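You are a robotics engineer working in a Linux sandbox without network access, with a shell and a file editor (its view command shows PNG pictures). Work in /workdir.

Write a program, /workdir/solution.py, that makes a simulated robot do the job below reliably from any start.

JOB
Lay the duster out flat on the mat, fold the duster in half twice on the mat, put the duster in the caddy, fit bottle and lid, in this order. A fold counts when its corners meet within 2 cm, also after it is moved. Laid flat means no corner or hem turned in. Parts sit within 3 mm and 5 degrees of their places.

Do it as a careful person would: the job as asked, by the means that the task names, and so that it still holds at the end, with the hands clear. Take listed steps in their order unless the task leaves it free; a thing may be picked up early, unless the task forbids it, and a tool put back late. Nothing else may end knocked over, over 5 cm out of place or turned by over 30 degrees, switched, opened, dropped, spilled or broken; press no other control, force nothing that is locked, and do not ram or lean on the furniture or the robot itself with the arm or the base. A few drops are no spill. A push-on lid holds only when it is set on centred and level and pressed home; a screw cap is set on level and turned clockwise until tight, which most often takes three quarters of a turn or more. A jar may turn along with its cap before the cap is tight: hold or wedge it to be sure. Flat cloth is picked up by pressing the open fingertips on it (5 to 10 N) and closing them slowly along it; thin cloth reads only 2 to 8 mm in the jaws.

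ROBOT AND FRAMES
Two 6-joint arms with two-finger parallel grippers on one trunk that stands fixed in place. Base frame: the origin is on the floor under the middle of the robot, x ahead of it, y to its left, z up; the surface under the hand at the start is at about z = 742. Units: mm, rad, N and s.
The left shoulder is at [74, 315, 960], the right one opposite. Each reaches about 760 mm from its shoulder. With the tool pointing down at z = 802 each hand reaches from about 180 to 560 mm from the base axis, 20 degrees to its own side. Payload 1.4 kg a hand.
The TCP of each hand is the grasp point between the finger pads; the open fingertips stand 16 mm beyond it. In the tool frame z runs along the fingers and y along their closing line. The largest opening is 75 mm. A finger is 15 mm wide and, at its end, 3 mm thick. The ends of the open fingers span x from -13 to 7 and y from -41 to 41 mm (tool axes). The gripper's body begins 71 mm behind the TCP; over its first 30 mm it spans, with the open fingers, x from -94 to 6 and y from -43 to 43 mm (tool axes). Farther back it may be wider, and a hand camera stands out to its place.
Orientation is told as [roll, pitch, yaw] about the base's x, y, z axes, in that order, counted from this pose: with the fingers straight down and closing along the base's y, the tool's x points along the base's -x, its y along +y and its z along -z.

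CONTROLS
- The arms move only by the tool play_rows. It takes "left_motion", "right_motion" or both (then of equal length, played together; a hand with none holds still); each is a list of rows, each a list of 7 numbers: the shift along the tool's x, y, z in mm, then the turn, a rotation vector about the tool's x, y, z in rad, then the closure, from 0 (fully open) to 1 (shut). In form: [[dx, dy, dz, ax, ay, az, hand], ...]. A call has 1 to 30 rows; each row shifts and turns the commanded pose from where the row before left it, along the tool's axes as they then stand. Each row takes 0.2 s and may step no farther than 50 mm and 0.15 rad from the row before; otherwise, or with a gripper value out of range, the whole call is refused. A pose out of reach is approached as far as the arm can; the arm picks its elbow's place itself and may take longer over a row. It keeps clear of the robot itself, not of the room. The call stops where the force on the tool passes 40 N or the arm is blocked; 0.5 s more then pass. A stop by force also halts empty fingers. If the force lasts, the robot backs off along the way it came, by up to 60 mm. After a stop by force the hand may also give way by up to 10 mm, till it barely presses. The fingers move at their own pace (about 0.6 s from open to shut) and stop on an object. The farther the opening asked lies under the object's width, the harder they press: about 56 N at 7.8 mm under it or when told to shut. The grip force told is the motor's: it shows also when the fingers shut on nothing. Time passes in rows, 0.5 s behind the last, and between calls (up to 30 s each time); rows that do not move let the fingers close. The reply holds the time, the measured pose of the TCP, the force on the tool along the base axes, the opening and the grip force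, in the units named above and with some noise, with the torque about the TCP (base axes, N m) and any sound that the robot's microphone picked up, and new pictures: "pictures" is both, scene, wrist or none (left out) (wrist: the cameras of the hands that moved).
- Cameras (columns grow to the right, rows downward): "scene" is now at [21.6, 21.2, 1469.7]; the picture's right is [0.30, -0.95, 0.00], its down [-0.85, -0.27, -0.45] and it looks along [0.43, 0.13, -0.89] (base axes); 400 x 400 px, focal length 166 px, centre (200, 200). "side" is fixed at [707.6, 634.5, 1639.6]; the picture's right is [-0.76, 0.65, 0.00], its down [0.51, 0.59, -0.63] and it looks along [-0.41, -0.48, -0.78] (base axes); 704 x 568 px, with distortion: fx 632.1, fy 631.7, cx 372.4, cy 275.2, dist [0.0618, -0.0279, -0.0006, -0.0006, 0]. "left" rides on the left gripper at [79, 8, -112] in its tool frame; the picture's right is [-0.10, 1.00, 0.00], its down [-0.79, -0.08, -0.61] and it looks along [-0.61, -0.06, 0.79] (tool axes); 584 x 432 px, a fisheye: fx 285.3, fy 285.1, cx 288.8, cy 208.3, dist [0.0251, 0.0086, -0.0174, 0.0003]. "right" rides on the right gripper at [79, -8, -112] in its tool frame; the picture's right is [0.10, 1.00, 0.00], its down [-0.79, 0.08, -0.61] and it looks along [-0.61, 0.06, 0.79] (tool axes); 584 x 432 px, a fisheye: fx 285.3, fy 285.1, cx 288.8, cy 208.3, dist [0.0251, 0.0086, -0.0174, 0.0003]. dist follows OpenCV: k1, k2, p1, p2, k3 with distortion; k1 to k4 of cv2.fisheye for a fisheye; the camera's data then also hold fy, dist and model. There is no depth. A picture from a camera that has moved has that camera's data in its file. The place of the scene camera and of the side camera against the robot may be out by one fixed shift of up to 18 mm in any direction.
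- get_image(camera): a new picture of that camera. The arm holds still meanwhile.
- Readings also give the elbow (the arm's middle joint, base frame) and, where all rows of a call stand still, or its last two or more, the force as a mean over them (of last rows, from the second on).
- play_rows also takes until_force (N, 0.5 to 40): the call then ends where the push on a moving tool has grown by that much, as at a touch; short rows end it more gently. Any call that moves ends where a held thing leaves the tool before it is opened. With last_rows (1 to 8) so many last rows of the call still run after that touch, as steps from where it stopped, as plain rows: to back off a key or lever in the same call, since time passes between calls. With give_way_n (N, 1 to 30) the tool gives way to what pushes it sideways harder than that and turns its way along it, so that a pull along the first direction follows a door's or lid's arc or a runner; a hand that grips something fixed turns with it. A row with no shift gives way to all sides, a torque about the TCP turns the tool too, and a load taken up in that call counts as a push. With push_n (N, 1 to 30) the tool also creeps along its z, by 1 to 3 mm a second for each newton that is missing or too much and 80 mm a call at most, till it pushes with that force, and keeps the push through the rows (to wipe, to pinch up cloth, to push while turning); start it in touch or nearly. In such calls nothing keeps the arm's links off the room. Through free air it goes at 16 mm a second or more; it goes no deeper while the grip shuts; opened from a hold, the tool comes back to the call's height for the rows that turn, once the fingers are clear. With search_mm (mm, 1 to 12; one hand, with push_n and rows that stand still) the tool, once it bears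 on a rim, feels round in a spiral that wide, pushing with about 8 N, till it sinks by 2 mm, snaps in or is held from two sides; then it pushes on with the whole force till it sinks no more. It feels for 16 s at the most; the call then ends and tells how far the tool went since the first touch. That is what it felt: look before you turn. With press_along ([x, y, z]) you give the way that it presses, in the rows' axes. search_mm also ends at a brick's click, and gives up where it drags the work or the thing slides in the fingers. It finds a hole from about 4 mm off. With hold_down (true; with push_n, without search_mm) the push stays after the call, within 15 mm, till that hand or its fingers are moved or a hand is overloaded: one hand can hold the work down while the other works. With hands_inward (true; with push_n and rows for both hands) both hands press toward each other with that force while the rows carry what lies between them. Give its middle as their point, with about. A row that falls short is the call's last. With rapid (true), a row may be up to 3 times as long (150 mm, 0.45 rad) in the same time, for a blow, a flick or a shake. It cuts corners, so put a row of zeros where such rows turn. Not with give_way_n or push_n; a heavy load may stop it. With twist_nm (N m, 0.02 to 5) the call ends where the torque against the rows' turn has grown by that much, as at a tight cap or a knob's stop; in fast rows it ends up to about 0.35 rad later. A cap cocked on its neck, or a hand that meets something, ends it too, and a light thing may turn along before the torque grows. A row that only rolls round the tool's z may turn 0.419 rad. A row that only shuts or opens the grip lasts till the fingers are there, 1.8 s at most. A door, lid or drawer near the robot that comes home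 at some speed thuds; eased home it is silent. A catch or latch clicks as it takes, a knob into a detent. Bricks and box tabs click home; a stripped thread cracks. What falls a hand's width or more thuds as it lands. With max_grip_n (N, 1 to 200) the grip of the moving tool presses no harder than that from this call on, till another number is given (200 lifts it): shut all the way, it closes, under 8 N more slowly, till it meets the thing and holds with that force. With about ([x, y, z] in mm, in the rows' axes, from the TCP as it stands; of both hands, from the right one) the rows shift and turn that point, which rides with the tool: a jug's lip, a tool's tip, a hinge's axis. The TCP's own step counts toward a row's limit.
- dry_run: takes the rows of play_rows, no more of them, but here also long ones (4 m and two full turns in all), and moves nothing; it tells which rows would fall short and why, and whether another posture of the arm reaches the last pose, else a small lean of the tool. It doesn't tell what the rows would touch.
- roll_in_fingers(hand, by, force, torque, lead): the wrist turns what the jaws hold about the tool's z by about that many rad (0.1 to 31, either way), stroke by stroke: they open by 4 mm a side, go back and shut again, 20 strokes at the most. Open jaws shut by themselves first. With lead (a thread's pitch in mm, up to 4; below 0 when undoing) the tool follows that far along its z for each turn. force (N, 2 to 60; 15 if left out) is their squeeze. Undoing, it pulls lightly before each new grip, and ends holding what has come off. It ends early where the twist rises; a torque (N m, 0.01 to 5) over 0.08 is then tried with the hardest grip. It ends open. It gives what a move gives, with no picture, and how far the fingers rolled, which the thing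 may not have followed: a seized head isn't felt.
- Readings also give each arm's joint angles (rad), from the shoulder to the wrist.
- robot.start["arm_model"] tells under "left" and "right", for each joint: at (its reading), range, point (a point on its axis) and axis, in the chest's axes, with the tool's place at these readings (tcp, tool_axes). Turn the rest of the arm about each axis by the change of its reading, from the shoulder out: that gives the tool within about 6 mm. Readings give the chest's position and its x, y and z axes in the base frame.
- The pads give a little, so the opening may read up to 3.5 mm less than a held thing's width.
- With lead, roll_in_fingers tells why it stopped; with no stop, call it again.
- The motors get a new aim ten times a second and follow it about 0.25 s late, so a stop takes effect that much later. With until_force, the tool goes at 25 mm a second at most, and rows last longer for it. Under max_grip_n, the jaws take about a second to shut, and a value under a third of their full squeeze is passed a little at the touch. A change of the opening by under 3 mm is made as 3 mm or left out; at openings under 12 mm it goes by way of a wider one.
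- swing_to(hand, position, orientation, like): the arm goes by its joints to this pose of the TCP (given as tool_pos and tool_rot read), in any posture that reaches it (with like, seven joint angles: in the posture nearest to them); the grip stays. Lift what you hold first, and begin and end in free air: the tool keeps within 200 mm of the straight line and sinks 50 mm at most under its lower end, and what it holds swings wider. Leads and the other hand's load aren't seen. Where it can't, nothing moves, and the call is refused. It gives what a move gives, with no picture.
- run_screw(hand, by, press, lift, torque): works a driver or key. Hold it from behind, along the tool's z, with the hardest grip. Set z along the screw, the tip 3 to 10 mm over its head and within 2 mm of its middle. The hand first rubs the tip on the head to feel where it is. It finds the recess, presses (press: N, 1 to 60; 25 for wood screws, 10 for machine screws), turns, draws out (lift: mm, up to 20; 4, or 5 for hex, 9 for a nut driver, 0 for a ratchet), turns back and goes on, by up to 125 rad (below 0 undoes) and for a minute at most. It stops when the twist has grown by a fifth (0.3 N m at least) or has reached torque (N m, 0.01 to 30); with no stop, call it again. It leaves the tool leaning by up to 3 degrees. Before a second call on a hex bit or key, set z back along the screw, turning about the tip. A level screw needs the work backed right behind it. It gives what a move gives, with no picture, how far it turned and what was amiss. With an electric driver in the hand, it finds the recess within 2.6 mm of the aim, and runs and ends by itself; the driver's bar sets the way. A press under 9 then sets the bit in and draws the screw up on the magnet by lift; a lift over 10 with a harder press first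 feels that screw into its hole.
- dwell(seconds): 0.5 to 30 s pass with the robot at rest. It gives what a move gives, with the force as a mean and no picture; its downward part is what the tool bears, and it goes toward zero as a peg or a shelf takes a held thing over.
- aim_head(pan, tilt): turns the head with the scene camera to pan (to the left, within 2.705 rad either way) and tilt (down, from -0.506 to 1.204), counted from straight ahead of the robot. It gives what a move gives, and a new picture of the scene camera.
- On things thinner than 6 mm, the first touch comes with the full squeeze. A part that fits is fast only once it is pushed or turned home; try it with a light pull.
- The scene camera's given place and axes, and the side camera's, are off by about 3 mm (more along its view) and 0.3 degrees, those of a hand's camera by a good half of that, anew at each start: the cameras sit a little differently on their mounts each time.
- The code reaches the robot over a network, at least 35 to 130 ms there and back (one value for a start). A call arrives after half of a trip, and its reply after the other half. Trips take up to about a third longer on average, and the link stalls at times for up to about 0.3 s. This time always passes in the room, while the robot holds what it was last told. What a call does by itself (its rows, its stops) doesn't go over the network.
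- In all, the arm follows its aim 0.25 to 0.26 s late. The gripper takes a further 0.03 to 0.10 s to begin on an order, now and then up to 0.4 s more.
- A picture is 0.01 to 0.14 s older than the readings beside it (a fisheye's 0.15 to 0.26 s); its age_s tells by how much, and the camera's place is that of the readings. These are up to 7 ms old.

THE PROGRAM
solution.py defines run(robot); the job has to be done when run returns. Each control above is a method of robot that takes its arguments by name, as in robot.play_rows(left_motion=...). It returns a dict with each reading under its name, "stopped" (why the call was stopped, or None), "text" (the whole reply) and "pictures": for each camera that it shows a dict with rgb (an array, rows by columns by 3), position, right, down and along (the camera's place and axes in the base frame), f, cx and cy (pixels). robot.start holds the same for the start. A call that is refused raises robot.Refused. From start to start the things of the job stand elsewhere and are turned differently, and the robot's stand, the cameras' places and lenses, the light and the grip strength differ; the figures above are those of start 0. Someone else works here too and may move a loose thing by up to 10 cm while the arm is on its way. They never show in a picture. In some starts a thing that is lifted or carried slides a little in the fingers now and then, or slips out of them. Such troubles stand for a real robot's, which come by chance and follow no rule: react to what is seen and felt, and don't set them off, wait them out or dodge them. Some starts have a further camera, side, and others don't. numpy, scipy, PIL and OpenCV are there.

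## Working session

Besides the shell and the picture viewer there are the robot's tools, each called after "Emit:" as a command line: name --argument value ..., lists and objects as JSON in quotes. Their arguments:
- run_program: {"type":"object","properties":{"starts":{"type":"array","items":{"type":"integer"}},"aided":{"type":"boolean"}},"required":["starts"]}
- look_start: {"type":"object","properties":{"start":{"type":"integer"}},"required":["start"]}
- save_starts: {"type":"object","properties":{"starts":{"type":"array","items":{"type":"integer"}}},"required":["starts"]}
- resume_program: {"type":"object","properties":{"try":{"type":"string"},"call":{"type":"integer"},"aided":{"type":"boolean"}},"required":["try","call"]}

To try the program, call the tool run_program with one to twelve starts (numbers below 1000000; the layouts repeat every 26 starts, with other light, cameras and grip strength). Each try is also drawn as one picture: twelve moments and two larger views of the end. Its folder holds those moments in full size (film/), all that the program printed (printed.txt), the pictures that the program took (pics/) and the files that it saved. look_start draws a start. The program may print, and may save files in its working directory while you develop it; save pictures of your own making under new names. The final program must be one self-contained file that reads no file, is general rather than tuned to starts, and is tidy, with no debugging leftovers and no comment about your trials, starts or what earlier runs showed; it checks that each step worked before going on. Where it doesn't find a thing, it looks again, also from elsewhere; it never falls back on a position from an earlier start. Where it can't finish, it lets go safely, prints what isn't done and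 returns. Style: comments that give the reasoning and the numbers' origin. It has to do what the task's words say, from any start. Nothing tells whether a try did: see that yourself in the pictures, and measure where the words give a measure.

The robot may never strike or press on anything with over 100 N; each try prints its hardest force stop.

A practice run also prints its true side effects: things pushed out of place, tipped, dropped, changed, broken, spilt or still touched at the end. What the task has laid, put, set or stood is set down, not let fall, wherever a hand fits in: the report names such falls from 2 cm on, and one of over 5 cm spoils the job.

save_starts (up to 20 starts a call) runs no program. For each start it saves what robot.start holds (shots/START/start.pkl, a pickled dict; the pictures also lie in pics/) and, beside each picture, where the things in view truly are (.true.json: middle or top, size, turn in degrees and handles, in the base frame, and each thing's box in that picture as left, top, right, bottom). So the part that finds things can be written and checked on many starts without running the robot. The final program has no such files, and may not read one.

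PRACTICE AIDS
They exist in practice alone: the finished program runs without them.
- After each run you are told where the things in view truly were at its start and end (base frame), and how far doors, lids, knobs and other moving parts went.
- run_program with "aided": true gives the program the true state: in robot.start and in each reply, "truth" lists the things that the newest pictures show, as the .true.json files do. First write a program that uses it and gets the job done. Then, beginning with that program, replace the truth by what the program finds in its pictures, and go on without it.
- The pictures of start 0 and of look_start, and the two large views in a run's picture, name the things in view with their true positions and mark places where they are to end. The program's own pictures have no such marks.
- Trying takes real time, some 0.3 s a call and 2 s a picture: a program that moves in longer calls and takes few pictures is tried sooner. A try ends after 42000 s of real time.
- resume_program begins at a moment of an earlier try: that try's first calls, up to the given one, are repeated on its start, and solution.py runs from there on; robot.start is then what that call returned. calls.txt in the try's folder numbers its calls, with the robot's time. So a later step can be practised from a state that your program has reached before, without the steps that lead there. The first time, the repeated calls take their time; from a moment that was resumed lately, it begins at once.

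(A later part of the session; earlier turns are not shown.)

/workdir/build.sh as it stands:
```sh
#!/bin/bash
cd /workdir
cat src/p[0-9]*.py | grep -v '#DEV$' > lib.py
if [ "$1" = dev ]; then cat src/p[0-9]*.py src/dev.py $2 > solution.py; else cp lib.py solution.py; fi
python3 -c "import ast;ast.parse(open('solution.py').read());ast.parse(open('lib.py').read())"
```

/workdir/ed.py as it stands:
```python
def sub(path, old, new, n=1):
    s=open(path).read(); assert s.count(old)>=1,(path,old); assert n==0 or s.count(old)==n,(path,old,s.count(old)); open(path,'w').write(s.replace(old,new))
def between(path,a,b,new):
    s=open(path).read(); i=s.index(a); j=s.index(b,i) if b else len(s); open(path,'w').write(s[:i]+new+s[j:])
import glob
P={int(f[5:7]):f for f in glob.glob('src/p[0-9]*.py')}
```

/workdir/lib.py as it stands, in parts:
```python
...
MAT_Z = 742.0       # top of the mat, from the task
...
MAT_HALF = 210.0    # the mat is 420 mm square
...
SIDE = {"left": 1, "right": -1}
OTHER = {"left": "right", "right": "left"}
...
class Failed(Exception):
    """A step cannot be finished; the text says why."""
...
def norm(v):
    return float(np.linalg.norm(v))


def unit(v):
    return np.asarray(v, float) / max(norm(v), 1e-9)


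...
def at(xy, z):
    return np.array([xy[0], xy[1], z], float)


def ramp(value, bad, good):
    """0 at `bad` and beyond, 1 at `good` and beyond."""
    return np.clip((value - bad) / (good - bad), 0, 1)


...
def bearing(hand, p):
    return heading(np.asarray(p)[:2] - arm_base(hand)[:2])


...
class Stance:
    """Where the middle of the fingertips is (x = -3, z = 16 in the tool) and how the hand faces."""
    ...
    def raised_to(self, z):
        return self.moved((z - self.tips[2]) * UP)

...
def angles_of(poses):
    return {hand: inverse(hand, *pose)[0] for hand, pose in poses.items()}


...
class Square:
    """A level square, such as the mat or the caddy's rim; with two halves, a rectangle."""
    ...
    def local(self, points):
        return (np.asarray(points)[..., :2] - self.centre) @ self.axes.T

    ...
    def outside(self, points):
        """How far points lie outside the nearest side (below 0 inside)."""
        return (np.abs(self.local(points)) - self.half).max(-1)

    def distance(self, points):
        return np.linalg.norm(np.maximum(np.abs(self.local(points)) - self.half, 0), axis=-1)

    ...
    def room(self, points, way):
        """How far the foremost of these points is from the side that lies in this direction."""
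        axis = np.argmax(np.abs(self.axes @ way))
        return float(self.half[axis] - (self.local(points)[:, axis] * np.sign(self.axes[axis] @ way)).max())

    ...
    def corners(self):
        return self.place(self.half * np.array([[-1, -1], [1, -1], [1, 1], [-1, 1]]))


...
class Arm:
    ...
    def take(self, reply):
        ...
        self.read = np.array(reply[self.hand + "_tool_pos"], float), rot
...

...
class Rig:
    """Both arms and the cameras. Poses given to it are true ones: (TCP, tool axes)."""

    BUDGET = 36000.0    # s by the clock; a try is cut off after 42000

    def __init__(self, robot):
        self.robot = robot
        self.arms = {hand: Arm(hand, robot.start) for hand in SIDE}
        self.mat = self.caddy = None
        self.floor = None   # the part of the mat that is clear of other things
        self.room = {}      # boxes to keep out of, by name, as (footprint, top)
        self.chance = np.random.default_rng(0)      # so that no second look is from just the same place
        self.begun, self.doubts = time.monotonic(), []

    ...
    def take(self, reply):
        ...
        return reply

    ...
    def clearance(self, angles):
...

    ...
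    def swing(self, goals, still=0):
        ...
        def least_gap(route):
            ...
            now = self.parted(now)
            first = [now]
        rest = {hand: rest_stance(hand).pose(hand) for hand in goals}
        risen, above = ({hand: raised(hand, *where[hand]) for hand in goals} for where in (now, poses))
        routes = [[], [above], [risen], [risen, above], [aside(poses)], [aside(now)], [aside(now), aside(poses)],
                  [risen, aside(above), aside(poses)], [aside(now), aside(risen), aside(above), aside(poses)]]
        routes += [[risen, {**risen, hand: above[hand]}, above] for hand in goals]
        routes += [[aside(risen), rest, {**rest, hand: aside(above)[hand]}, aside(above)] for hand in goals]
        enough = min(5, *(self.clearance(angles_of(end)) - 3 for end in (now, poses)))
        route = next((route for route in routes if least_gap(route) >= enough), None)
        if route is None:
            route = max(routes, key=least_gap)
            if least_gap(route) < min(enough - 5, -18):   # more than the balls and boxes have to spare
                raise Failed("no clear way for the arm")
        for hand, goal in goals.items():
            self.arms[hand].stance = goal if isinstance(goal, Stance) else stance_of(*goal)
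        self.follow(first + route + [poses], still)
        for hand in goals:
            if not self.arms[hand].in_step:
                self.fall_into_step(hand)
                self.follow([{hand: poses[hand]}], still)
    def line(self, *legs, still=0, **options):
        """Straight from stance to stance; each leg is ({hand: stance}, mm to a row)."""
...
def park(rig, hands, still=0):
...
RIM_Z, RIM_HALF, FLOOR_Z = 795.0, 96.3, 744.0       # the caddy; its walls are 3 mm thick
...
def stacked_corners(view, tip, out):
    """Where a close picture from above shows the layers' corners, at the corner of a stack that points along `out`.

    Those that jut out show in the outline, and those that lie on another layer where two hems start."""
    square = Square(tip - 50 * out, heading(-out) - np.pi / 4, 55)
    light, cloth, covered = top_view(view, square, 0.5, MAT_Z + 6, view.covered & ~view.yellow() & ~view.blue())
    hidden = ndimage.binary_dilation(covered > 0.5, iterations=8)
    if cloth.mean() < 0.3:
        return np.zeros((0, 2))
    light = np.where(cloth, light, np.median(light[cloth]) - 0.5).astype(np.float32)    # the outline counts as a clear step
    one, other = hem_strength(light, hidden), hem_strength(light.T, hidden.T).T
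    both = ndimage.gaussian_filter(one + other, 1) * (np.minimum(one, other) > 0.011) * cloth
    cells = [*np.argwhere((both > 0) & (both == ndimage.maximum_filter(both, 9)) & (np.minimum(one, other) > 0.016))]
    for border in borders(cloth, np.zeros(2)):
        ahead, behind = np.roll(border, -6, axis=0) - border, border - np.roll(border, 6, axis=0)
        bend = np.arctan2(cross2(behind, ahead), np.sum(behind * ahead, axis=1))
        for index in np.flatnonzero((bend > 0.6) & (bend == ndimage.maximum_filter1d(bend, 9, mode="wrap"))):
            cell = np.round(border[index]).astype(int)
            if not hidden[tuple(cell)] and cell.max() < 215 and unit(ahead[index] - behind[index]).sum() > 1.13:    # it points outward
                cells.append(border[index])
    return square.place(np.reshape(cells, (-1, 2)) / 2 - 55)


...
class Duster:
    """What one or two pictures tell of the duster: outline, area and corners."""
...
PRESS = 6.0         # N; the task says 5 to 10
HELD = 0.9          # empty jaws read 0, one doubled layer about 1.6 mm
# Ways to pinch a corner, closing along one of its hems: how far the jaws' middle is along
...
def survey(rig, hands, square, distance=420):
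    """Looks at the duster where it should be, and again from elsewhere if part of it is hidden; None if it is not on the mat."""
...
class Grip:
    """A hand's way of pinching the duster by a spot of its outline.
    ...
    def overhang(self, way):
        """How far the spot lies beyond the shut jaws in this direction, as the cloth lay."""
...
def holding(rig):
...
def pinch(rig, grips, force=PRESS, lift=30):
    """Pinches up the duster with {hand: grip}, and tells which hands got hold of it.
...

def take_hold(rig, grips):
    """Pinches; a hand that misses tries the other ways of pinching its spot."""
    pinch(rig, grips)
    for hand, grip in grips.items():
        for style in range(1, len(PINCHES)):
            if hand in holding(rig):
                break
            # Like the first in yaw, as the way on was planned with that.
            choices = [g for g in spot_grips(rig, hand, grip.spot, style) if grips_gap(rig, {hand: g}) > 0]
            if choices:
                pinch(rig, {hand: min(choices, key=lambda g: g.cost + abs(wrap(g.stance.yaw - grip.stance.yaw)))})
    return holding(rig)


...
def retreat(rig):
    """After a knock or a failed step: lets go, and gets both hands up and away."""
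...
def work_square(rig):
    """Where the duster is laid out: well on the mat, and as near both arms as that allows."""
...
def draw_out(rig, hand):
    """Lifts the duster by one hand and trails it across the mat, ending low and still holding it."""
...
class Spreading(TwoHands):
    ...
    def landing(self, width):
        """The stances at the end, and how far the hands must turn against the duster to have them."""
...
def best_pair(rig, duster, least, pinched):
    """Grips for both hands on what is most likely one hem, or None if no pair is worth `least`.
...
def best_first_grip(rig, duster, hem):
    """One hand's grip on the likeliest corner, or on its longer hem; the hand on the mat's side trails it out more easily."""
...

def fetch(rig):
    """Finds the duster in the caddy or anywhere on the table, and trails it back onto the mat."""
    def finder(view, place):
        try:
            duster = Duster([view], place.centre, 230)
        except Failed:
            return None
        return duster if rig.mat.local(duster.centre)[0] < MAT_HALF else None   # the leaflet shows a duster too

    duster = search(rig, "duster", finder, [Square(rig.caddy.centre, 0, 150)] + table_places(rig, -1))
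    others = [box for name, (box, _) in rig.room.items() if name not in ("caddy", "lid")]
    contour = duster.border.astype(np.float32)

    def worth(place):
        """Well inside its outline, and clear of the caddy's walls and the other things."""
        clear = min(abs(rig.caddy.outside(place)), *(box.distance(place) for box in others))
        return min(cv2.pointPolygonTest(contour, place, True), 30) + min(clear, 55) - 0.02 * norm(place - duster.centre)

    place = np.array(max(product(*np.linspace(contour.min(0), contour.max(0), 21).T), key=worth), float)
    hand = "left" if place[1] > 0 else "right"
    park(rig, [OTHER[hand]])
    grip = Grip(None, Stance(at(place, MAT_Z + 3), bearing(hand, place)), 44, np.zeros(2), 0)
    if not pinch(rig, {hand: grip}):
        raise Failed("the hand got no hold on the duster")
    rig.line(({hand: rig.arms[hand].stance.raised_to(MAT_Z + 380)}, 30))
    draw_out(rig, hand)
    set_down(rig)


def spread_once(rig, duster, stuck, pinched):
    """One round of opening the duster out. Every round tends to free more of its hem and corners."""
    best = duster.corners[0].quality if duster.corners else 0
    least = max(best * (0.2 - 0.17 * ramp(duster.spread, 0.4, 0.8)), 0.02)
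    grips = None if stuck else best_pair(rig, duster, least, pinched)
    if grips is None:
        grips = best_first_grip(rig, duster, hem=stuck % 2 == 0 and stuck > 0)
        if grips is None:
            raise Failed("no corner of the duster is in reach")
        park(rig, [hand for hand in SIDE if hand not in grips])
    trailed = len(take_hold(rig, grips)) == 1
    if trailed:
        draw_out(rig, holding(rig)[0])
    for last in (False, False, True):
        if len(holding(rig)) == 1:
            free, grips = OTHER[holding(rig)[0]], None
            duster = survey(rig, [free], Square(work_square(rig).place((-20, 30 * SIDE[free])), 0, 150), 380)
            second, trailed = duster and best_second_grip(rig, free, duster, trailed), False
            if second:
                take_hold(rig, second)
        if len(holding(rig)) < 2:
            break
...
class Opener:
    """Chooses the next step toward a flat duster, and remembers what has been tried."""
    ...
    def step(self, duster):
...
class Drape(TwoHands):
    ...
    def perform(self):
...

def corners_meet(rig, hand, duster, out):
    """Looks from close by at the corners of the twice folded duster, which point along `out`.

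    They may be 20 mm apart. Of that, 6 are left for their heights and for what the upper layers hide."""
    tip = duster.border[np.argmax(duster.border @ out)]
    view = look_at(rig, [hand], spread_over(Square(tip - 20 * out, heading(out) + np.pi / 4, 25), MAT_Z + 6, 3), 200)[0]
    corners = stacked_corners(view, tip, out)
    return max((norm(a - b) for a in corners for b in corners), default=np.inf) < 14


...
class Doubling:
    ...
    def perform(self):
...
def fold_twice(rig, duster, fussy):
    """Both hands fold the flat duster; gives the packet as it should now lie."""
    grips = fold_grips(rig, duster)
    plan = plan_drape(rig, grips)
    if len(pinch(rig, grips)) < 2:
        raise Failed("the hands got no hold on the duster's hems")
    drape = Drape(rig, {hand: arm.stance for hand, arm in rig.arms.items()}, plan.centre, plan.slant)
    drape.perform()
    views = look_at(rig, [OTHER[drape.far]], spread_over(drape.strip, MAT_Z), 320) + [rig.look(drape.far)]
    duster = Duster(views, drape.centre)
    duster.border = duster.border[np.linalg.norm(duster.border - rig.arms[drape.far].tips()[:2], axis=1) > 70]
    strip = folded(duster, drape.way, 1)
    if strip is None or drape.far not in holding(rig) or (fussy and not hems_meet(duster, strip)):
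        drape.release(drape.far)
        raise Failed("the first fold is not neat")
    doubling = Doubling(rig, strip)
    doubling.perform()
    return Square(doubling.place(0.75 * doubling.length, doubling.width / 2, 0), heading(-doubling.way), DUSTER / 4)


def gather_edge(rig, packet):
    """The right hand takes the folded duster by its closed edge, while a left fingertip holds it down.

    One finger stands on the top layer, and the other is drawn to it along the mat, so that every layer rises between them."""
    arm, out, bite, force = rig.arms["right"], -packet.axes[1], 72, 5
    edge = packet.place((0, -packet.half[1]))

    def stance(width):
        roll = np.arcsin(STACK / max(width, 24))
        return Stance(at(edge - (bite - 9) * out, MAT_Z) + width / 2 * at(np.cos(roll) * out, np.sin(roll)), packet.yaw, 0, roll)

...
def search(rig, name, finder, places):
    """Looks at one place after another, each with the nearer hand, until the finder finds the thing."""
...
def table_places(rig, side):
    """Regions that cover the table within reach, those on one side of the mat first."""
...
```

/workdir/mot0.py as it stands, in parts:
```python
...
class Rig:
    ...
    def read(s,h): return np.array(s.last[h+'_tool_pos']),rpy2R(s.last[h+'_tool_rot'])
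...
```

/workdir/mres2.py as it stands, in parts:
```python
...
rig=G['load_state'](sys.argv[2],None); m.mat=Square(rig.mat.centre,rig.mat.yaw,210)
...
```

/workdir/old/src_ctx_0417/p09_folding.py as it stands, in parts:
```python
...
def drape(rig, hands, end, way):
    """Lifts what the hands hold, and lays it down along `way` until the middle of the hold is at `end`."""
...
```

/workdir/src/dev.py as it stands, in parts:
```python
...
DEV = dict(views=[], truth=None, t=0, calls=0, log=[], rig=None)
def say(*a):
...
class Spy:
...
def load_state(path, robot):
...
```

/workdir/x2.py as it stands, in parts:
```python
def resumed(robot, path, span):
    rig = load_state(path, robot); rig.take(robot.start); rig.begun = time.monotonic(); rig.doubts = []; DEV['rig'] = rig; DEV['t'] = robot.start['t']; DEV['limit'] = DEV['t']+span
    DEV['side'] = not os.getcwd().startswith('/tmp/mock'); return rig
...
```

```bash
cd /workdir; cat > pp.py <<'EOF'
from ed import *
# corner detector: far points must be clearer
sub(P[6],'''    cells = [*np.argwhere((both > 0) & (both == ndimage.maximum_filter(both, 9)) & (np.minimum(one, other) > 0.016))]
''','''    # Wrinkles cross here and there, too; so more than 30 mm from the tip, it takes clearer hems.
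    cells = [cell for cell in np.argwhere((both > 0) & (both == ndimage.maximum_filter(both, 9)))
             if min(one[tuple(cell)], other[tuple(cell)]) > (0.016 if norm(square.place(cell / 2 - 55) - tip) < 30 else 0.020)]
''')
# swings
sub(P[3],'''        enough = min(5, *(self.clearance(angles_of(end)) - 3 for end in (now, poses)))
        route = next((route for route in routes if least_gap(route) >= enough), None)
''','''        # The joints trail their commands unequally, so a short detour is worth a wide berth.
        ample = min(22, *(self.clearance(angles_of(end)) - 3 for end in (now, poses)))
        enough = min(5, ample)
        route = next((route for least, count in ((ample, 4), (enough, None)) for route in routes[:count] if least_gap(route) >= least), None)
''')
sub(P[3],'min(enough - 5, -18)','min(enough - 5, -10)')
sub(P[3],'''        self.chance = np.random''','''        self.own_corners = []   # where the duster's corners were put, while it is folded
        self.chance = np.random''')
# peeling
sub(P[7],'''HELD = 0.9 ''','''PEEL = 3.0          # for the top layer of several; the stack's height adds as much again
HELD = 0.9 ''')
sub(P[7],'''def take_hold(rig, grips):
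    """Pinches; a hand that misses tries the other ways of pinching its spot."""
    pinch(rig, grips)''','''def take_hold(rig, grips, force=PRESS):
    """Pinches; a hand that misses tries the other ways of pinching its spot."""
    pinch(rig, grips, force)''')
between(P[8],'def fetch(rig):','    for last in (False, False, True):','''def fetch(rig):
    """Finds the duster in the caddy or anywhere on the table, and trails it back onto the mat.

    A folded one is taken by its top layer near the corners, so that it falls open on the way."""
    def finder(view, place):
        try:
            duster = Duster([view], place.centre, 230)
        except Failed:
            return None
        return duster if rig.mat.local(duster.centre)[0] < MAT_HALF else None   # the leaflet shows a duster too

    duster = search(rig, "duster", finder, [Square(rig.caddy.centre, 0, 150)] + table_places(rig, -1))
    others = [box for name, (box, _) in rig.room.items() if name not in ("caddy", "lid")]
    contour, aim, rig.own_corners = duster.border.astype(np.float32), [*rig.own_corners, duster.centre][0], []

    def worth(place):
        """Well inside its outline, and clear of the caddy's walls and the other things."""
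        clear = min(abs(rig.caddy.outside(place)), *(box.distance(place) for box in others))
        return min(cv2.pointPolygonTest(contour, place, True), 25) + min(clear, 50) - 0.2 * norm(place - aim)

    place = np.array(max(product(*np.linspace(contour.min(0), contour.max(0), 31).T), key=worth), float)
    hand = "left" if place[1] > 0 else "right"
    park(rig, [OTHER[hand]])
    grip = Grip(None, Stance(at(place, MAT_Z + 3), bearing(hand, place)), 44, np.zeros(2), 0)
    if not any(pinch(rig, {hand: grip}, force) for force in (PEEL, PRESS)):
        raise Failed("the hand got no hold on the duster")
    rig.line(({hand: rig.arms[hand].stance.raised_to(MAT_Z + 380)}, 30))
    spread_held(rig, duster, None)


def spread_once(rig, duster, stuck, pinched):
    """One round of opening the duster out. Every round tends to free more of its hem and corners."""
    own, rig.own_corners = rig.own_corners, []
    if own:     # folds make square corners too, but to lift it by those opens nothing
        for corner in duster.corners:
            corner.quality = 0.5 + corner.quality / 2 if min(norm(corner.tip[:2] - place) for place in own) < 45 else corner.quality / 10
        duster.corners.sort(key=lambda corner: -corner.quality)
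    best = duster.corners[0].quality if duster.corners else 0
    least = max(best * (0.2 - 0.17 * ramp(duster.spread, 0.4, 0.8)), 0.02)
    grips = None if stuck else best_pair(rig, duster, least, pinched)
    if grips is None:
        grips = best_first_grip(rig, duster, hem=stuck % 2 == 0 and stuck > 0)
        if grips is None:
            raise Failed("no corner of the duster is in reach")
        park(rig, [hand for hand in SIDE if hand not in grips])
    take_hold(rig, grips, PEEL if own else PRESS)
    spread_held(rig, duster, grips)


def spread_held(rig, duster, grips):
    """Goes on from the hold that one hand has, or both, to lay the duster down as open as may be."""
    trailed = len(holding(rig)) == 1
    if trailed:
        draw_out(rig, holding(rig)[0])
''')
sub(P[9],'''    drape.perform()
''','''    drape.perform()
    rig.own_corners = [drape.strip.place(drape.strip.half * (-1, end)) for end in (-1, 1)]
''')
sub(P[9],'''    doubling.perform()
''','''    doubling.perform()
    rig.own_corners = [doubling.end[:2]]
''')
sub(P[9],'''    gather_edge(rig, packet)
    dev_pk''','''    gather_edge(rig, packet)
    rig.own_corners = [caddy.place((-RIM_HALF, RIM_HALF))]
    dev_pk''')
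sub(P[9],'''def corners_meet(rig, hand, duster, out):
    """Looks from close by at the corners of the twice folded duster, which point along `out`.

    They may be 20 mm apart. Of that, 6 are left for their heights and for what the upper layers hide."""''','''def corners_meet(rig, hand, duster, out):
    """Looks from close by at the corners of the twice folded duster, which point along `out`.

    They may be 20 mm apart. Of that, 5 are left for their heights and for what the upper layers hide."""''')
sub(P[9],'''    return max((norm(a - b) for a in corners for b in corners), default=np.inf) < 14
''','''    apart = max((norm(a - b) for a in corners for b in corners), default=np.inf)
    print("The duster's corners are seen %.0f mm apart." % apart)
    return apart < 15
''')
sub(P[3],'BUDGET = 36000.0 ','BUDGET = 21000.0 ')
EOF
python3 pp.py; sed -i "s/rig.doubts = \[\];/rig.doubts = []; rig.own_corners = [];/" x2.py x3.py x4.py
cat > x5.py <<'EOF'
def run(robot):
    robot = Spy(robot); rig = load_state('/workdir/runs/047_start70/state_2_153.pkl', robot); rig.take(robot.start); rig.begun = time.monotonic(); rig.doubts = []; DEV['rig'] = rig; DEV['looks'] = 0
    packet = Square((370.5, -26.3), -0.40, (75.5, 74.7)); rig.own_corners = [packet.place(packet.half * (-1, 1))]; say('own', rig.own_corners[0])
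    du = survey(rig, SIDE, work_square(rig)); Opener(rig).step(du); retreat(rig)
    robot.r.poly = rig.caddy.centre + np.array([(-70,-70),(70,-70),(70,70),(-70,70)]); robot.r.k = 6
    rig.own_corners = [rig.caddy.place((-RIM_HALF, RIM_HALF))]; say('own', rig.own_corners[0], rig.caddy.centre)
    try: fetch(rig)
    except Failed as f: say('FAILED', f)
    say('done')
EOF
./build.sh dev x5.py; timeout 200 python3 mres2.py 18 /workdir/runs/047_start70/state_2_153.pkl 370.5 -26.3 -0.40 73 2>&1 | cut -c1-130 | tail -22
./build.sh dev x2.py; timeout 200 python3 mres2.py 18 /workdir/runs/047_start70/state_2_153.pkl 370.5 -26.3 -0.40 73 2>&1 | grep -E "STACK|FAIL|Error|line |seen|TIME" | head -8 | cut -c1-120
```

```text
[0 0s] own [330.   71.9]
[3 3s] flat? flaw [152.9 151.  151.3 152.2] cut [0. 0. 0. 0.] out -16.00 yaw -0.40
[3 3s] pair 0.20 0.20
[10 14s] PINCH right Corner [332.2  68.2 741.8] q 1.00 angle 1.56 own 0 10.49 bite 42 draw -21.00 cost 0.00 yaw -21 pitch -0.00 sh
[12 17s] lifted [4.6]
[19 41s] second 1.98 [(0.1, 255), (1.98, 247), (1.98, 254), (0.23, 139)]
[25 48s] PINCH left Corner [464.7  11.9 744. ] q 0.90 angle 1.57 own 0 216.68 bite 42 draw -21.00 cost 0.00 yaw -112 pitch -0.00 s
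[27 52s] lifted [4.6]
[31 59s] lay way 1 start -270.84 end 87.00 twist 0.46 width 260.86 overhang [20. 20.] cost 0.20
[39 78s] own [ 336.  -245.6] [ 432.6 -341.7]
[46 88s] PINCH right Spot [ 390.4 -299.   744. ] q 0.00 angle 0.00 own 0 377.32 bite 44 draw 0.00 cost 0.00 yaw 0 pitch 0.00 shift
[48 92s] lifted [4.6]
[60 122s] second 0.00 [(0.1, 226), (0.36, 214), (0.16, 143), (0.69, 226)]
[64 130s] done
[8 15s] STACK left 3 seen 0.26 el 75.85 true 0.00 off 10.28
[39 66s] STACK right 10 seen 0.52 el 87.54 true 0.00 off 350.98
The duster's corners are seen 0 mm apart.
The duster's corners are seen 1 mm apart.
```

```bash
cd /workdir; ./build.sh; python3 -m pyflakes solution.py 2>&1 | head; grep -nE "say\(|DEV|dev_|truth|save_state|pickle|open\(" solution.py; python3 - <<'EOF'
import ast,re,builtins
src=open('/workdir/solution.py').read(); t=ast.parse(src)
defs=[n.name for n in ast.walk(t) if isinstance(n,(ast.FunctionDef,ast.ClassDef)) and not n.name.startswith('__')]
consts=[x.id for n in t.body if isinstance(n,ast.Assign) for tt in n.targets for x in ast.walk(tt) if isinstance(x,ast.Name)]
print('unused',[d for d in defs+consts if len(re.findall(r'\b%s\b'%d,src))<2])
stored={n.id for n in ast.walk(t) if isinstance(n,ast.Name) and isinstance(n.ctx,ast.Store)}|set(defs)|{a.arg for n in ast.walk(t) if isinstance(n,ast.arguments) for a in n.args+n.kwonlyargs+[x for x in (n.vararg,n.kwarg) if x]}|{(a.asname or a.name) for n in ast.walk(t) if isinstance(n,(ast.Import,ast.ImportFrom)) for a in n.names}|{n.name for n in ast.walk(t) if isinstance(n,ast.ExceptHandler)}
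print('undefined',{n.id for n in ast.walk(t) if isinstance(n,ast.Name) and n.id not in stored and not hasattr(builtins,n.id)})
for f in ast.walk(t):
    if isinstance(f,ast.FunctionDef):
        st={n.id for n in ast.walk(f) if isinstance(n,ast.Name) and isinstance(n.ctx,ast.Store)}; ld={n.id for n in ast.walk(f) if isinstance(n,ast.Name) and isinstance(n.ctx,ast.Load)}
        if st-ld-{'_'}: print(f.name,'sets but never reads',st-ld-{'_'})
print(len(src.splitlines()),'lines; longest',max(map(len,src.splitlines())))
EOF
grep -niE "trial|\bstart [0-9]|earlier run|practice|batch|tested" solution.py | head; sed -n '/^def search/,/^def locate_caddy/p' src/p10_parts_work.py | head -40
```

```text
python3.13: No module named pyflakes
unused []
undefined set()
smooth_in_caddy sets but never reads {'arm'}
run sets but never reads {'cost'}
3207 lines; longest 157
1104:            value, trial = max(((score(x + move), x + move) for move in size * np.vstack([np.diag(steps), -np.diag(steps)])),
1108:            best, x = value, trial
def search(rig, name, finder, places):
    """Looks at one place after another, each with the nearer hand, until the finder finds the thing."""
    views = []
    for place in places:
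        hand = "left" if place.centre[1] > 0 else "right"
        park(rig, [OTHER[hand]])
        try:
            views += look_at(rig, [hand], spread_over(place, 770), 220 + 1.2 * place.half.max(), unlike=views[-2:])
        except Knocked:
            raise
        except Failed:
            continue
        found = finder(views[-1], place)
        if found is not None:
            return found
    raise Failed("the %s was not found" % name)


def table_places(rig, side):
    """Regions that cover the table within reach, those on one side of the mat first."""
    beside = [(-10, 370), (150, 330), (60, 500), (-80, 300)]
    places = [(x, side * y) for x, y in beside] + [(0, 100), (0, -100)] + [(x, -side * y) for x, y in beside]
    return [Square(rig.mat.place(place), rig.mat.yaw, 160) for place in places]


def note_caddy(rig, caddy):
    rig.caddy = caddy
    rig.room["caddy"] = Square(caddy.centre, caddy.yaw, RIM_HALF + 3), RIM_Z + 2
    rig.room["well"] = Square(well_of(caddy), caddy.yaw, 21), WELL_Z + 2


def locate_caddy(rig):
```

```bash
cd /workdir; ls; grep -n "BUDGET" src/*.py; grep -n "cost" src/p08*.py | head -30; grep -n "def smooth_in_caddy" -A25 src/p09*.py
```

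```text
av.py
build.sh
caldata.pkl
cz.py
e1.py
e10.py
e11.py
e12.py
e13.py
e14.py
e15.py
e17.py
e17b.py
e18.py
e18x.py
e19.py
e19all.py
e19r.py
e2.py
e20.py
e21.py
e22.py
e23.py
e24.py
e25.py
e26.py
e3.py
e4.py
e5.py
e6.py
e7.py
e8.py
e9.py
ed.py
f1.py
f10.py
f11.py
f2.py
f3.py
f4.py
f5.py
f6.py
f7.py
f8.py
f9.py
fk.py
g1.py
g2.py
g3.py
hp.py
hs.py
hv.py
hw.py
hx.py
kin.py
ld.py
lg.sh
lib.py
lr.sh
mock.py
mont.py
mot0.py
mres.py
mres2.py
old
pg.py
pg2.py
pics
pp.py
pv.py
pw.py
q
rc.py
rr.py
runs
rv.py
shots
show_truth.py
sm.py
solution.py
src
stacks.pkl
start0
strips.pkl
t1.py
t10.py
t100.py
t101.py
t102.py
t103.py
t104.py
t105.py
t106.py
t107.py
t108.py
t109.py
t11.py
t110.py
t111.py
t12.py
t120.py
t121.py
t122.py
t123.py
t124.py
t125.py
t126.py
t127.py
t128.py
t129.py
t13.py
t130.py
t131.py
t14.py
t15.py
t16.py
t17.py
t18.py
t19.py
t2.py
t20.py
t21.py
t22.py
t23.py
t24.py
t25.py
t26.py
t27.py
t28.py
t29.py
t3.py
t30.py
t31.py
t32.py
t33.py
t34.py
t35.py
t36.py
t37.py
t38.py
t39.py
t4.py
t40.py
t41.py
t42.py
t43.py
t44.py
t45.py
t46.py
t47.py
t48.py
t49.py
t5.py
t50.py
t51.py
t52.py
t53.py
t54.py
t55.py
t56.py
t57.py
t58.py
t59.py
t6.py
t60.py
t61.py
t7.py
t70.py
t71.py
t72.py
t73.py
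t8.py
t80.py
t81.py
t9.py
t90.py
t91.py
t92.py
t93.py
t94.py
t95.py
t96.py
t97.py
t98.py
t99.py
tips.pkl
tr.py
v
vis.py
vw.py
vw2.py
x1.py
x2.py
x3.py
x4.py
x5.py
src/p03_arm.py:212:    BUDGET = 21000.0    # s by the clock; a try is cut off after 42000
src/p03_arm.py:225:        return self.begun + self.BUDGET - time.monotonic()
87:        ends, cost = self.hold_at(self.end, 3, width), 0.0
92:            cost += abs(wrap(ends[hand].yaw - bearing(hand, stance.tips)) - self.yaw(hand, stance.tips, self.twist)) + (not found)
94:            return self.hold_at(self.end, 5, width), cost + 1
95:        return ends, cost
121:        ends, cost = self.landing(width)
124:        say('lay way', way, 'start', float(self.start), 'end', float(self.end), 'twist', self.twist, 'width', width, 'overhang', np.array([*self.overhang.values()]), 'cost', float(cost)) #DEV
158:        for grips in sorted(choices, key=lambda grips: grips["left"].cost + grips["right"].cost)[:18]:
160:            value = worth * np.exp(-0.1 * (grips["left"].cost + grips["right"].cost) - 0.06 * abs(spreading.twist))
177:                value = corner.quality * np.exp(-0.25 * grip.cost + SIDE[hand] * (rig.mat.centre[1] - 40) / 500)
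201:                best = max(best, (worth * np.exp(-0.15 * grip.cost), {hand: grip}), key=lambda b: b[0])
332:    say('IRON', *hem.ends, 'lack', hem.lack, 'cost inf') #DEV
350:    cost, index = easiest(rig, [((165 - radius) / 100 + abs(facing - 0.2) / 2, *(over(share, radius, facing) for share in shares[::3]))
352:    say('SPIN', box.centre, 'twist', twist, 'cost', float(cost), choices[index]) #DEV
353:    if cost > 2.5:
440:def smooth_in_caddy(rig, duster):
441-    """A fingertip draws the loose corners a little toward the caddy's corner, which spreads the ridge that the jaws have left."""
442-    arm, caddy = rig.arms["right"], rig.caddy
443-    way = unit(caddy.axes[1] - caddy.axes[0])
444-    corner = duster.border[np.argmax(duster.border @ way)]
445-    start, shift = caddy.nearest(corner - 30 * way, 26), caddy.nearest(corner + 30 * caddy.axes[1], 14) - corner
446-    stance = Stance(at(start, FLOOR_Z + 11), wrist_yaw("right", start, heading(-way))).swung(0.15 * way)
447-    say('SMOOTH', caddy.local(corner), caddy.local(corner + shift)) #DEV
448-    rig.swing({"right": stance.raised_to(RIM_Z + 50)})
449-    rig.line(({"right": stance.moved(14 * UP)}, 20), still=1)
450-    rig.settle(["right"], tries=1)
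451-    rig.line(({"right": stance}, 10))
452-    rig.press(["right"], 5)
453-    rig.slide([{"right": shift}], 5, 0.3, exact=True)
454-    rise(rig, ["right"])
455-
456-
457-def look_into_caddy(rig):
458-    view = look_at(rig, ["right"], spread_over(rig.caddy, 770), 330)[0]
459-    return view, Duster([view], rig.caddy.centre, 200)
460-
461-
462-def lies_in_caddy(rig, way, fussy):
463-    """Still folded, and wholly below and within the rim, so that the lid will fit."""
464-    view, duster = look_into_caddy(rig)
465-    dev_pk(rig, 'free', [], way) #DEV
```

```bash
cd /workdir; cat > pp.py <<'EOF'
from ed import *
sub(P[9], '''    arm, caddy = rig.arms["right"], rig.caddy
    way = unit(caddy.axes[1] - caddy.axes[0])
    corner = duster.border''', '''    caddy = rig.caddy
    way = unit(caddy.axes[1] - caddy.axes[0])
    corner = duster.border''')
sub(P[8], "        ends, cost = self.landing(width)\n", "        ends = self.landing(width)[0]\n")
sub(P[8], ", 'cost', float(cost)) #DEV\n        ", ") #DEV\n        ") if False else None
EOF
python3 pp.py; sed -n 118,128p src/p08*.py; sed -n 205,232p src/p03_arm.py; cat src/p11*.py; ls -la --time-style=full-iso runs | tail -40
```

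```text
        width = self.stretch()
        if len(holding(rig)) < 2:
            return 0
        ends = self.landing(width)[0]
        back, out = at(-way * self.floor.axes[0], 0), at(self.floor.axes[1], 0)
        flap = max(DUSTER - self.length - 21, 20)    # what hangs over in front, beyond the top of the pinched loop
        say('lay way', way, 'start', float(self.start), 'end', float(self.end), 'twist', self.twist, 'width', width, 'overhang', np.array([*self.overhang.values()]), 'cost', float(cost)) #DEV

        def near_end(behind, height, inward=0.0):
            return {hand: s.moved(behind * back + height * UP - inward * SIDE[hand] * out) for hand, s in ends.items()}

            yield {hand: Stance(x[:3], x[3] + bearing(hand, x), *x[4:]) for hand, x in between.items()}
        starts = goals


class Rig:
    """Both arms and the cameras. Poses given to it are true ones: (TCP, tool axes)."""

    BUDGET = 21000.0    # s by the clock; a try is cut off after 42000

    def __init__(self, robot):
        self.robot = robot
        self.arms = {hand: Arm(hand, robot.start) for hand in SIDE}
        self.mat = self.caddy = None
        self.floor = None   # the part of the mat that is clear of other things
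        self.room = {}      # boxes to keep out of, by name, as (footprint, top)
        self.own_corners = []   # where the duster's corners were put, while it is folded
        self.chance = np.random.default_rng(0)      # so that no second look is from just the same place
        self.begun, self.doubts = time.monotonic(), []

    def time_left(self):
        return self.begun + self.BUDGET - time.monotonic()

    def take(self, reply):
        for arm in self.arms.values():
            arm.take(reply)
        return reply

    def angles(self, hand):


# ----------------------------------------------------------------------------
# The job
# ----------------------------------------------------------------------------

def get_ready(rig):
    for last in (False, False, True):
        try:
            calibrate(rig)
            return take_stock(rig)
        except Failed as failure:
            if last:
                raise
            print("while getting ready:", failure)


def close_caddy(rig):
    """The lid passes close by the bottle, so that is looked at once more."""
    fit_part(rig, Lid)
    if not any(is_fitted(rig, Bottle) for _ in range(3)):
        fit_part(rig, Bottle)


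def run(robot):
    rig = Rig(robot)
    steps = [("find the things", get_ready),
             ("lay the duster flat, fold it twice and put it in the caddy", stow_duster),
             ("fit the bottle", lambda rig: fit_part(rig, Bottle)),
             ("fit the lid", close_caddy)]
    for index, (_, step) in enumerate(steps):
        try:
            step(rig)
        except (Failed, robot.Refused) as failure:
            print("Stopped: %s. Not done: %s." % (failure, "; ".join(name for name, _ in steps[index:])))
            return retreat(rig)
    park(rig, SIDE)
    print("All steps are done, but %s." % " and ".join(rig.doubts) if rig.doubts else "The job is done.")
drwxr-xr-x   5 agent agent  4096 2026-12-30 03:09:06.470770441 +0000 052_start96
drwxr-xr-x   5 agent agent  4096 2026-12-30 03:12:00.690762617 +0000 052_start97
drwxr-xr-x   5 agent agent  4096 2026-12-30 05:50:00.950336869 +0000 053_start100
drwxr-xr-x   5 agent agent  4096 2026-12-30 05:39:37.594364863 +0000 053_start101
drwxr-xr-x   5 agent agent  4096 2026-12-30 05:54:50.122323883 +0000 053_start102
drwxr-xr-x   5 agent agent  4096 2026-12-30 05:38:33.690367733 +0000 053_start103
drwxr-xr-x   5 agent agent  4096 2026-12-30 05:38:39.958367452 +0000 053_start104
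drwxr-xr-x   5 agent agent  4096 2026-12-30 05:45:22.658349367 +0000 053_start105
drwxr-xr-x   5 agent agent  4096 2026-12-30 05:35:25.086376203 +0000 053_start106
drwxr-xr-x   5 agent agent  4096 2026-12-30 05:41:55.558358668 +0000 053_start107
drwxr-xr-x   5 agent agent  4096 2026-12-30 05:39:07.686366207 +0000 053_start108
drwxr-xr-x   5 agent agent  4096 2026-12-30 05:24:11.774406441 +0000 053_start109
drwxr-xr-x   5 agent agent  4096 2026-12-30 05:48:48.138340139 +0000 053_start98
drwxr-xr-x   5 agent agent  4096 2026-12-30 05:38:06.170368969 +0000 053_start99
drwxr-xr-x   5 agent agent  4096 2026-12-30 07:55:43.921998123 +0000 054_start64
drwxr-xr-x   5 agent agent  4096 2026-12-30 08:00:20.629985696 +0000 055_start64
drwxr-xr-x   5 agent agent  4096 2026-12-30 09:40:49.189714960 +0000 056_start110
drwxr-xr-x   5 agent agent  4096 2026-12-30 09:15:39.273782769 +0000 056_start111
drwxr-xr-x   5 agent agent  4096 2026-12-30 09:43:12.209708537 +0000 056_start112
drwxr-xr-x   5 agent agent  4096 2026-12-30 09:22:49.861763432 +0000 056_start113
drwxr-xr-x   5 agent agent  4096 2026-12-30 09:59:36.065664353 +0000 056_start114
drwxr-xr-x   5 agent agent  4096 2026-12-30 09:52:51.549682520 +0000 056_start115
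drwxr-xr-x   5 agent agent  4096 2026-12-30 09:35:42.585728729 +0000 056_start116
drwxr-xr-x   5 agent agent  4096 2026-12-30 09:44:43.165704453 +0000 056_start117
drwxr-xr-x   5 agent agent  4096 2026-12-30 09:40:08.493716788 +0000 056_start118
drwxr-xr-x   5 agent agent  4096 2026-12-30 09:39:38.145718151 +0000 056_start119
drwxr-xr-x   5 agent agent  4096 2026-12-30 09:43:33.945707561 +0000 056_start120
drwxr-xr-x   5 agent agent  4096 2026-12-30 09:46:52.733698634 +0000 056_start121
drwxr-xr-x   5 agent agent  4096 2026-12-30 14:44:06.796897726 +0000 057_start122
drwxr-xr-x   5 agent agent  4096 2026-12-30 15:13:35.324818303 +0000 057_start123
drwxr-xr-x   5 agent agent  4096 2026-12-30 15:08:34.360831819 +0000 057_start124
drwxr-xr-x   5 agent agent  4096 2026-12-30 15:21:20.872797396 +0000 057_start125
drwxr-xr-x   5 agent agent  4096 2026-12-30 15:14:40.520815375 +0000 057_start126
drwxr-xr-x   5 agent agent  4096 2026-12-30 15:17:11.064808615 +0000 057_start127
drwxr-xr-x   5 agent agent  4096 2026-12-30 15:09:14.508830016 +0000 057_start128
drwxr-xr-x   5 agent agent  4096 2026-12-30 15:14:47.068815081 +0000 057_start129
drwxr-xr-x   5 agent agent  4096 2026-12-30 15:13:51.068817596 +0000 057_start130
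drwxr-xr-x   5 agent agent  4096 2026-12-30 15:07:58.648833423 +0000 057_start131
drwxr-xr-x   5 agent agent  4096 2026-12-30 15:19:57.796801127 +0000 057_start132
drwxr-xr-x   5 agent agent  4096 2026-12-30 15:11:47.088823164 +0000 057_start133
```

```bash
cd /workdir; sed -i "s/, 'cost', float(cost)) #DEV\$/) #DEV/;" /dev/null; python3 - <<'EOF'
from ed import *
sub(P[8], "np.array([*self.overhang.values()]), 'cost', float(cost)) #DEV", "np.array([*self.overhang.values()])) #DEV")
EOF
grep -n "time_left" src/*.py; grep -n "^def stow_duster" -A75 src/p09*.py
```

```text
src/p03_arm.py:224:    def time_left(self):
src/p09_folding.py:489:        if failures >= 12 or (not packet and rig.time_left() < 2500):
src/p09_folding.py:492:            expected, packet, fussy = packet, None, steps_left > 25 and rig.time_left() > 6000
src/p10_parts_work.py:389:        if rig.time_left() < 0:
480:def stow_duster(rig):
481-    """Opens, folds and stows the duster. Each step starts from a new look, and a fold that is not neat is undone.
482-
483-    By the clock, the bottle and the lid take about 2500 s, and another attempt at the duster 3500 s.
484-    Once there is no time for that, a fold is kept even if its corners are in doubt."""
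485-    opener, work = Opener(rig), work_square(rig)
486-    packet, strayed, misses, failures = None, False, 0, 0
487-    packet = DEV.pop('resume', None) #DEV
488-    for steps_left in range(150, 0, -1):    # an attempt has about 15
489-        if failures >= 12 or (not packet and rig.time_left() < 2500):
490-            break
491-        try:
492-            expected, packet, fussy = packet, None, steps_left > 25 and rig.time_left() > 6000
493-            if expected:
494-                park(rig, ["left"])
495-                locate_caddy(rig)
496-            square = Square(expected.centre, expected.yaw, 100) if expected else Square(work.centre, work.yaw, work.half + 30)
497-            duster = None if strayed else survey(rig, SIDE, square, 320 if expected else 420)
498-            if duster is None or rig.mat.outside(duster.centre) > 0:
499-                strayed = False
500-                fetch(rig)
501-                continue
502-            packet = folded(duster, expected.axes[0], 2) if expected and misses < 3 else None
503-            misses = misses + 1 if packet else 0
504-            if packet and fussy and not corners_meet(rig, "left", duster, unit(packet.axes[1] - packet.axes[0])):
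505-                packet = None
506-                continue
507-            if not packet: dev_round(rig, duster) #DEV
508-            if packet or (duster.spread > 0.96 and opener.is_flat(duster)): save_state(rig, '%d_%d' % (2 * bool(packet), DEV['calls'])) #DEV
509-            if packet:
510-                if lies_in_caddy(rig, put_away(rig, packet), fussy):
511-                    return
512-                packet, strayed = None, True
513-            elif opener.is_done(duster):
514-                opener = Opener(rig)
515-                packet = fold_twice(rig, duster, fussy)
516-            else:
517-                opener.step(duster)
518-            failures = 0
519-        except Failed as failure:
520-            print("while handling the duster:", failure)
521-            say('FAILED', failure) #DEV
522-            failures += 1
523-            retreat(rig)
524-    raise Failed("the duster is not folded and in the caddy")
sed: couldn't edit /dev/null: not a regular file
```

```bash
cd /workdir; sed -i 's/BUDGET = 21000.0 /BUDGET = 8600.0 /' src/p03_arm.py; ./build.sh; grep -n "BUDGET" solution.py; grep -c "DEV\|say(" solution.py; python3 -c "
import ast;ast.parse(open('solution.py').read());import solution;print('ok')"; wc -l solution.py; rm -rf old/src_058; cp -r src old/src_058
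```

```text
679:    BUDGET = 8600.0    # s by the clock; a try is cut off after 42000
692:        return self.begun + self.BUDGET - time.monotonic()
0
ok
3207 solution.py
```

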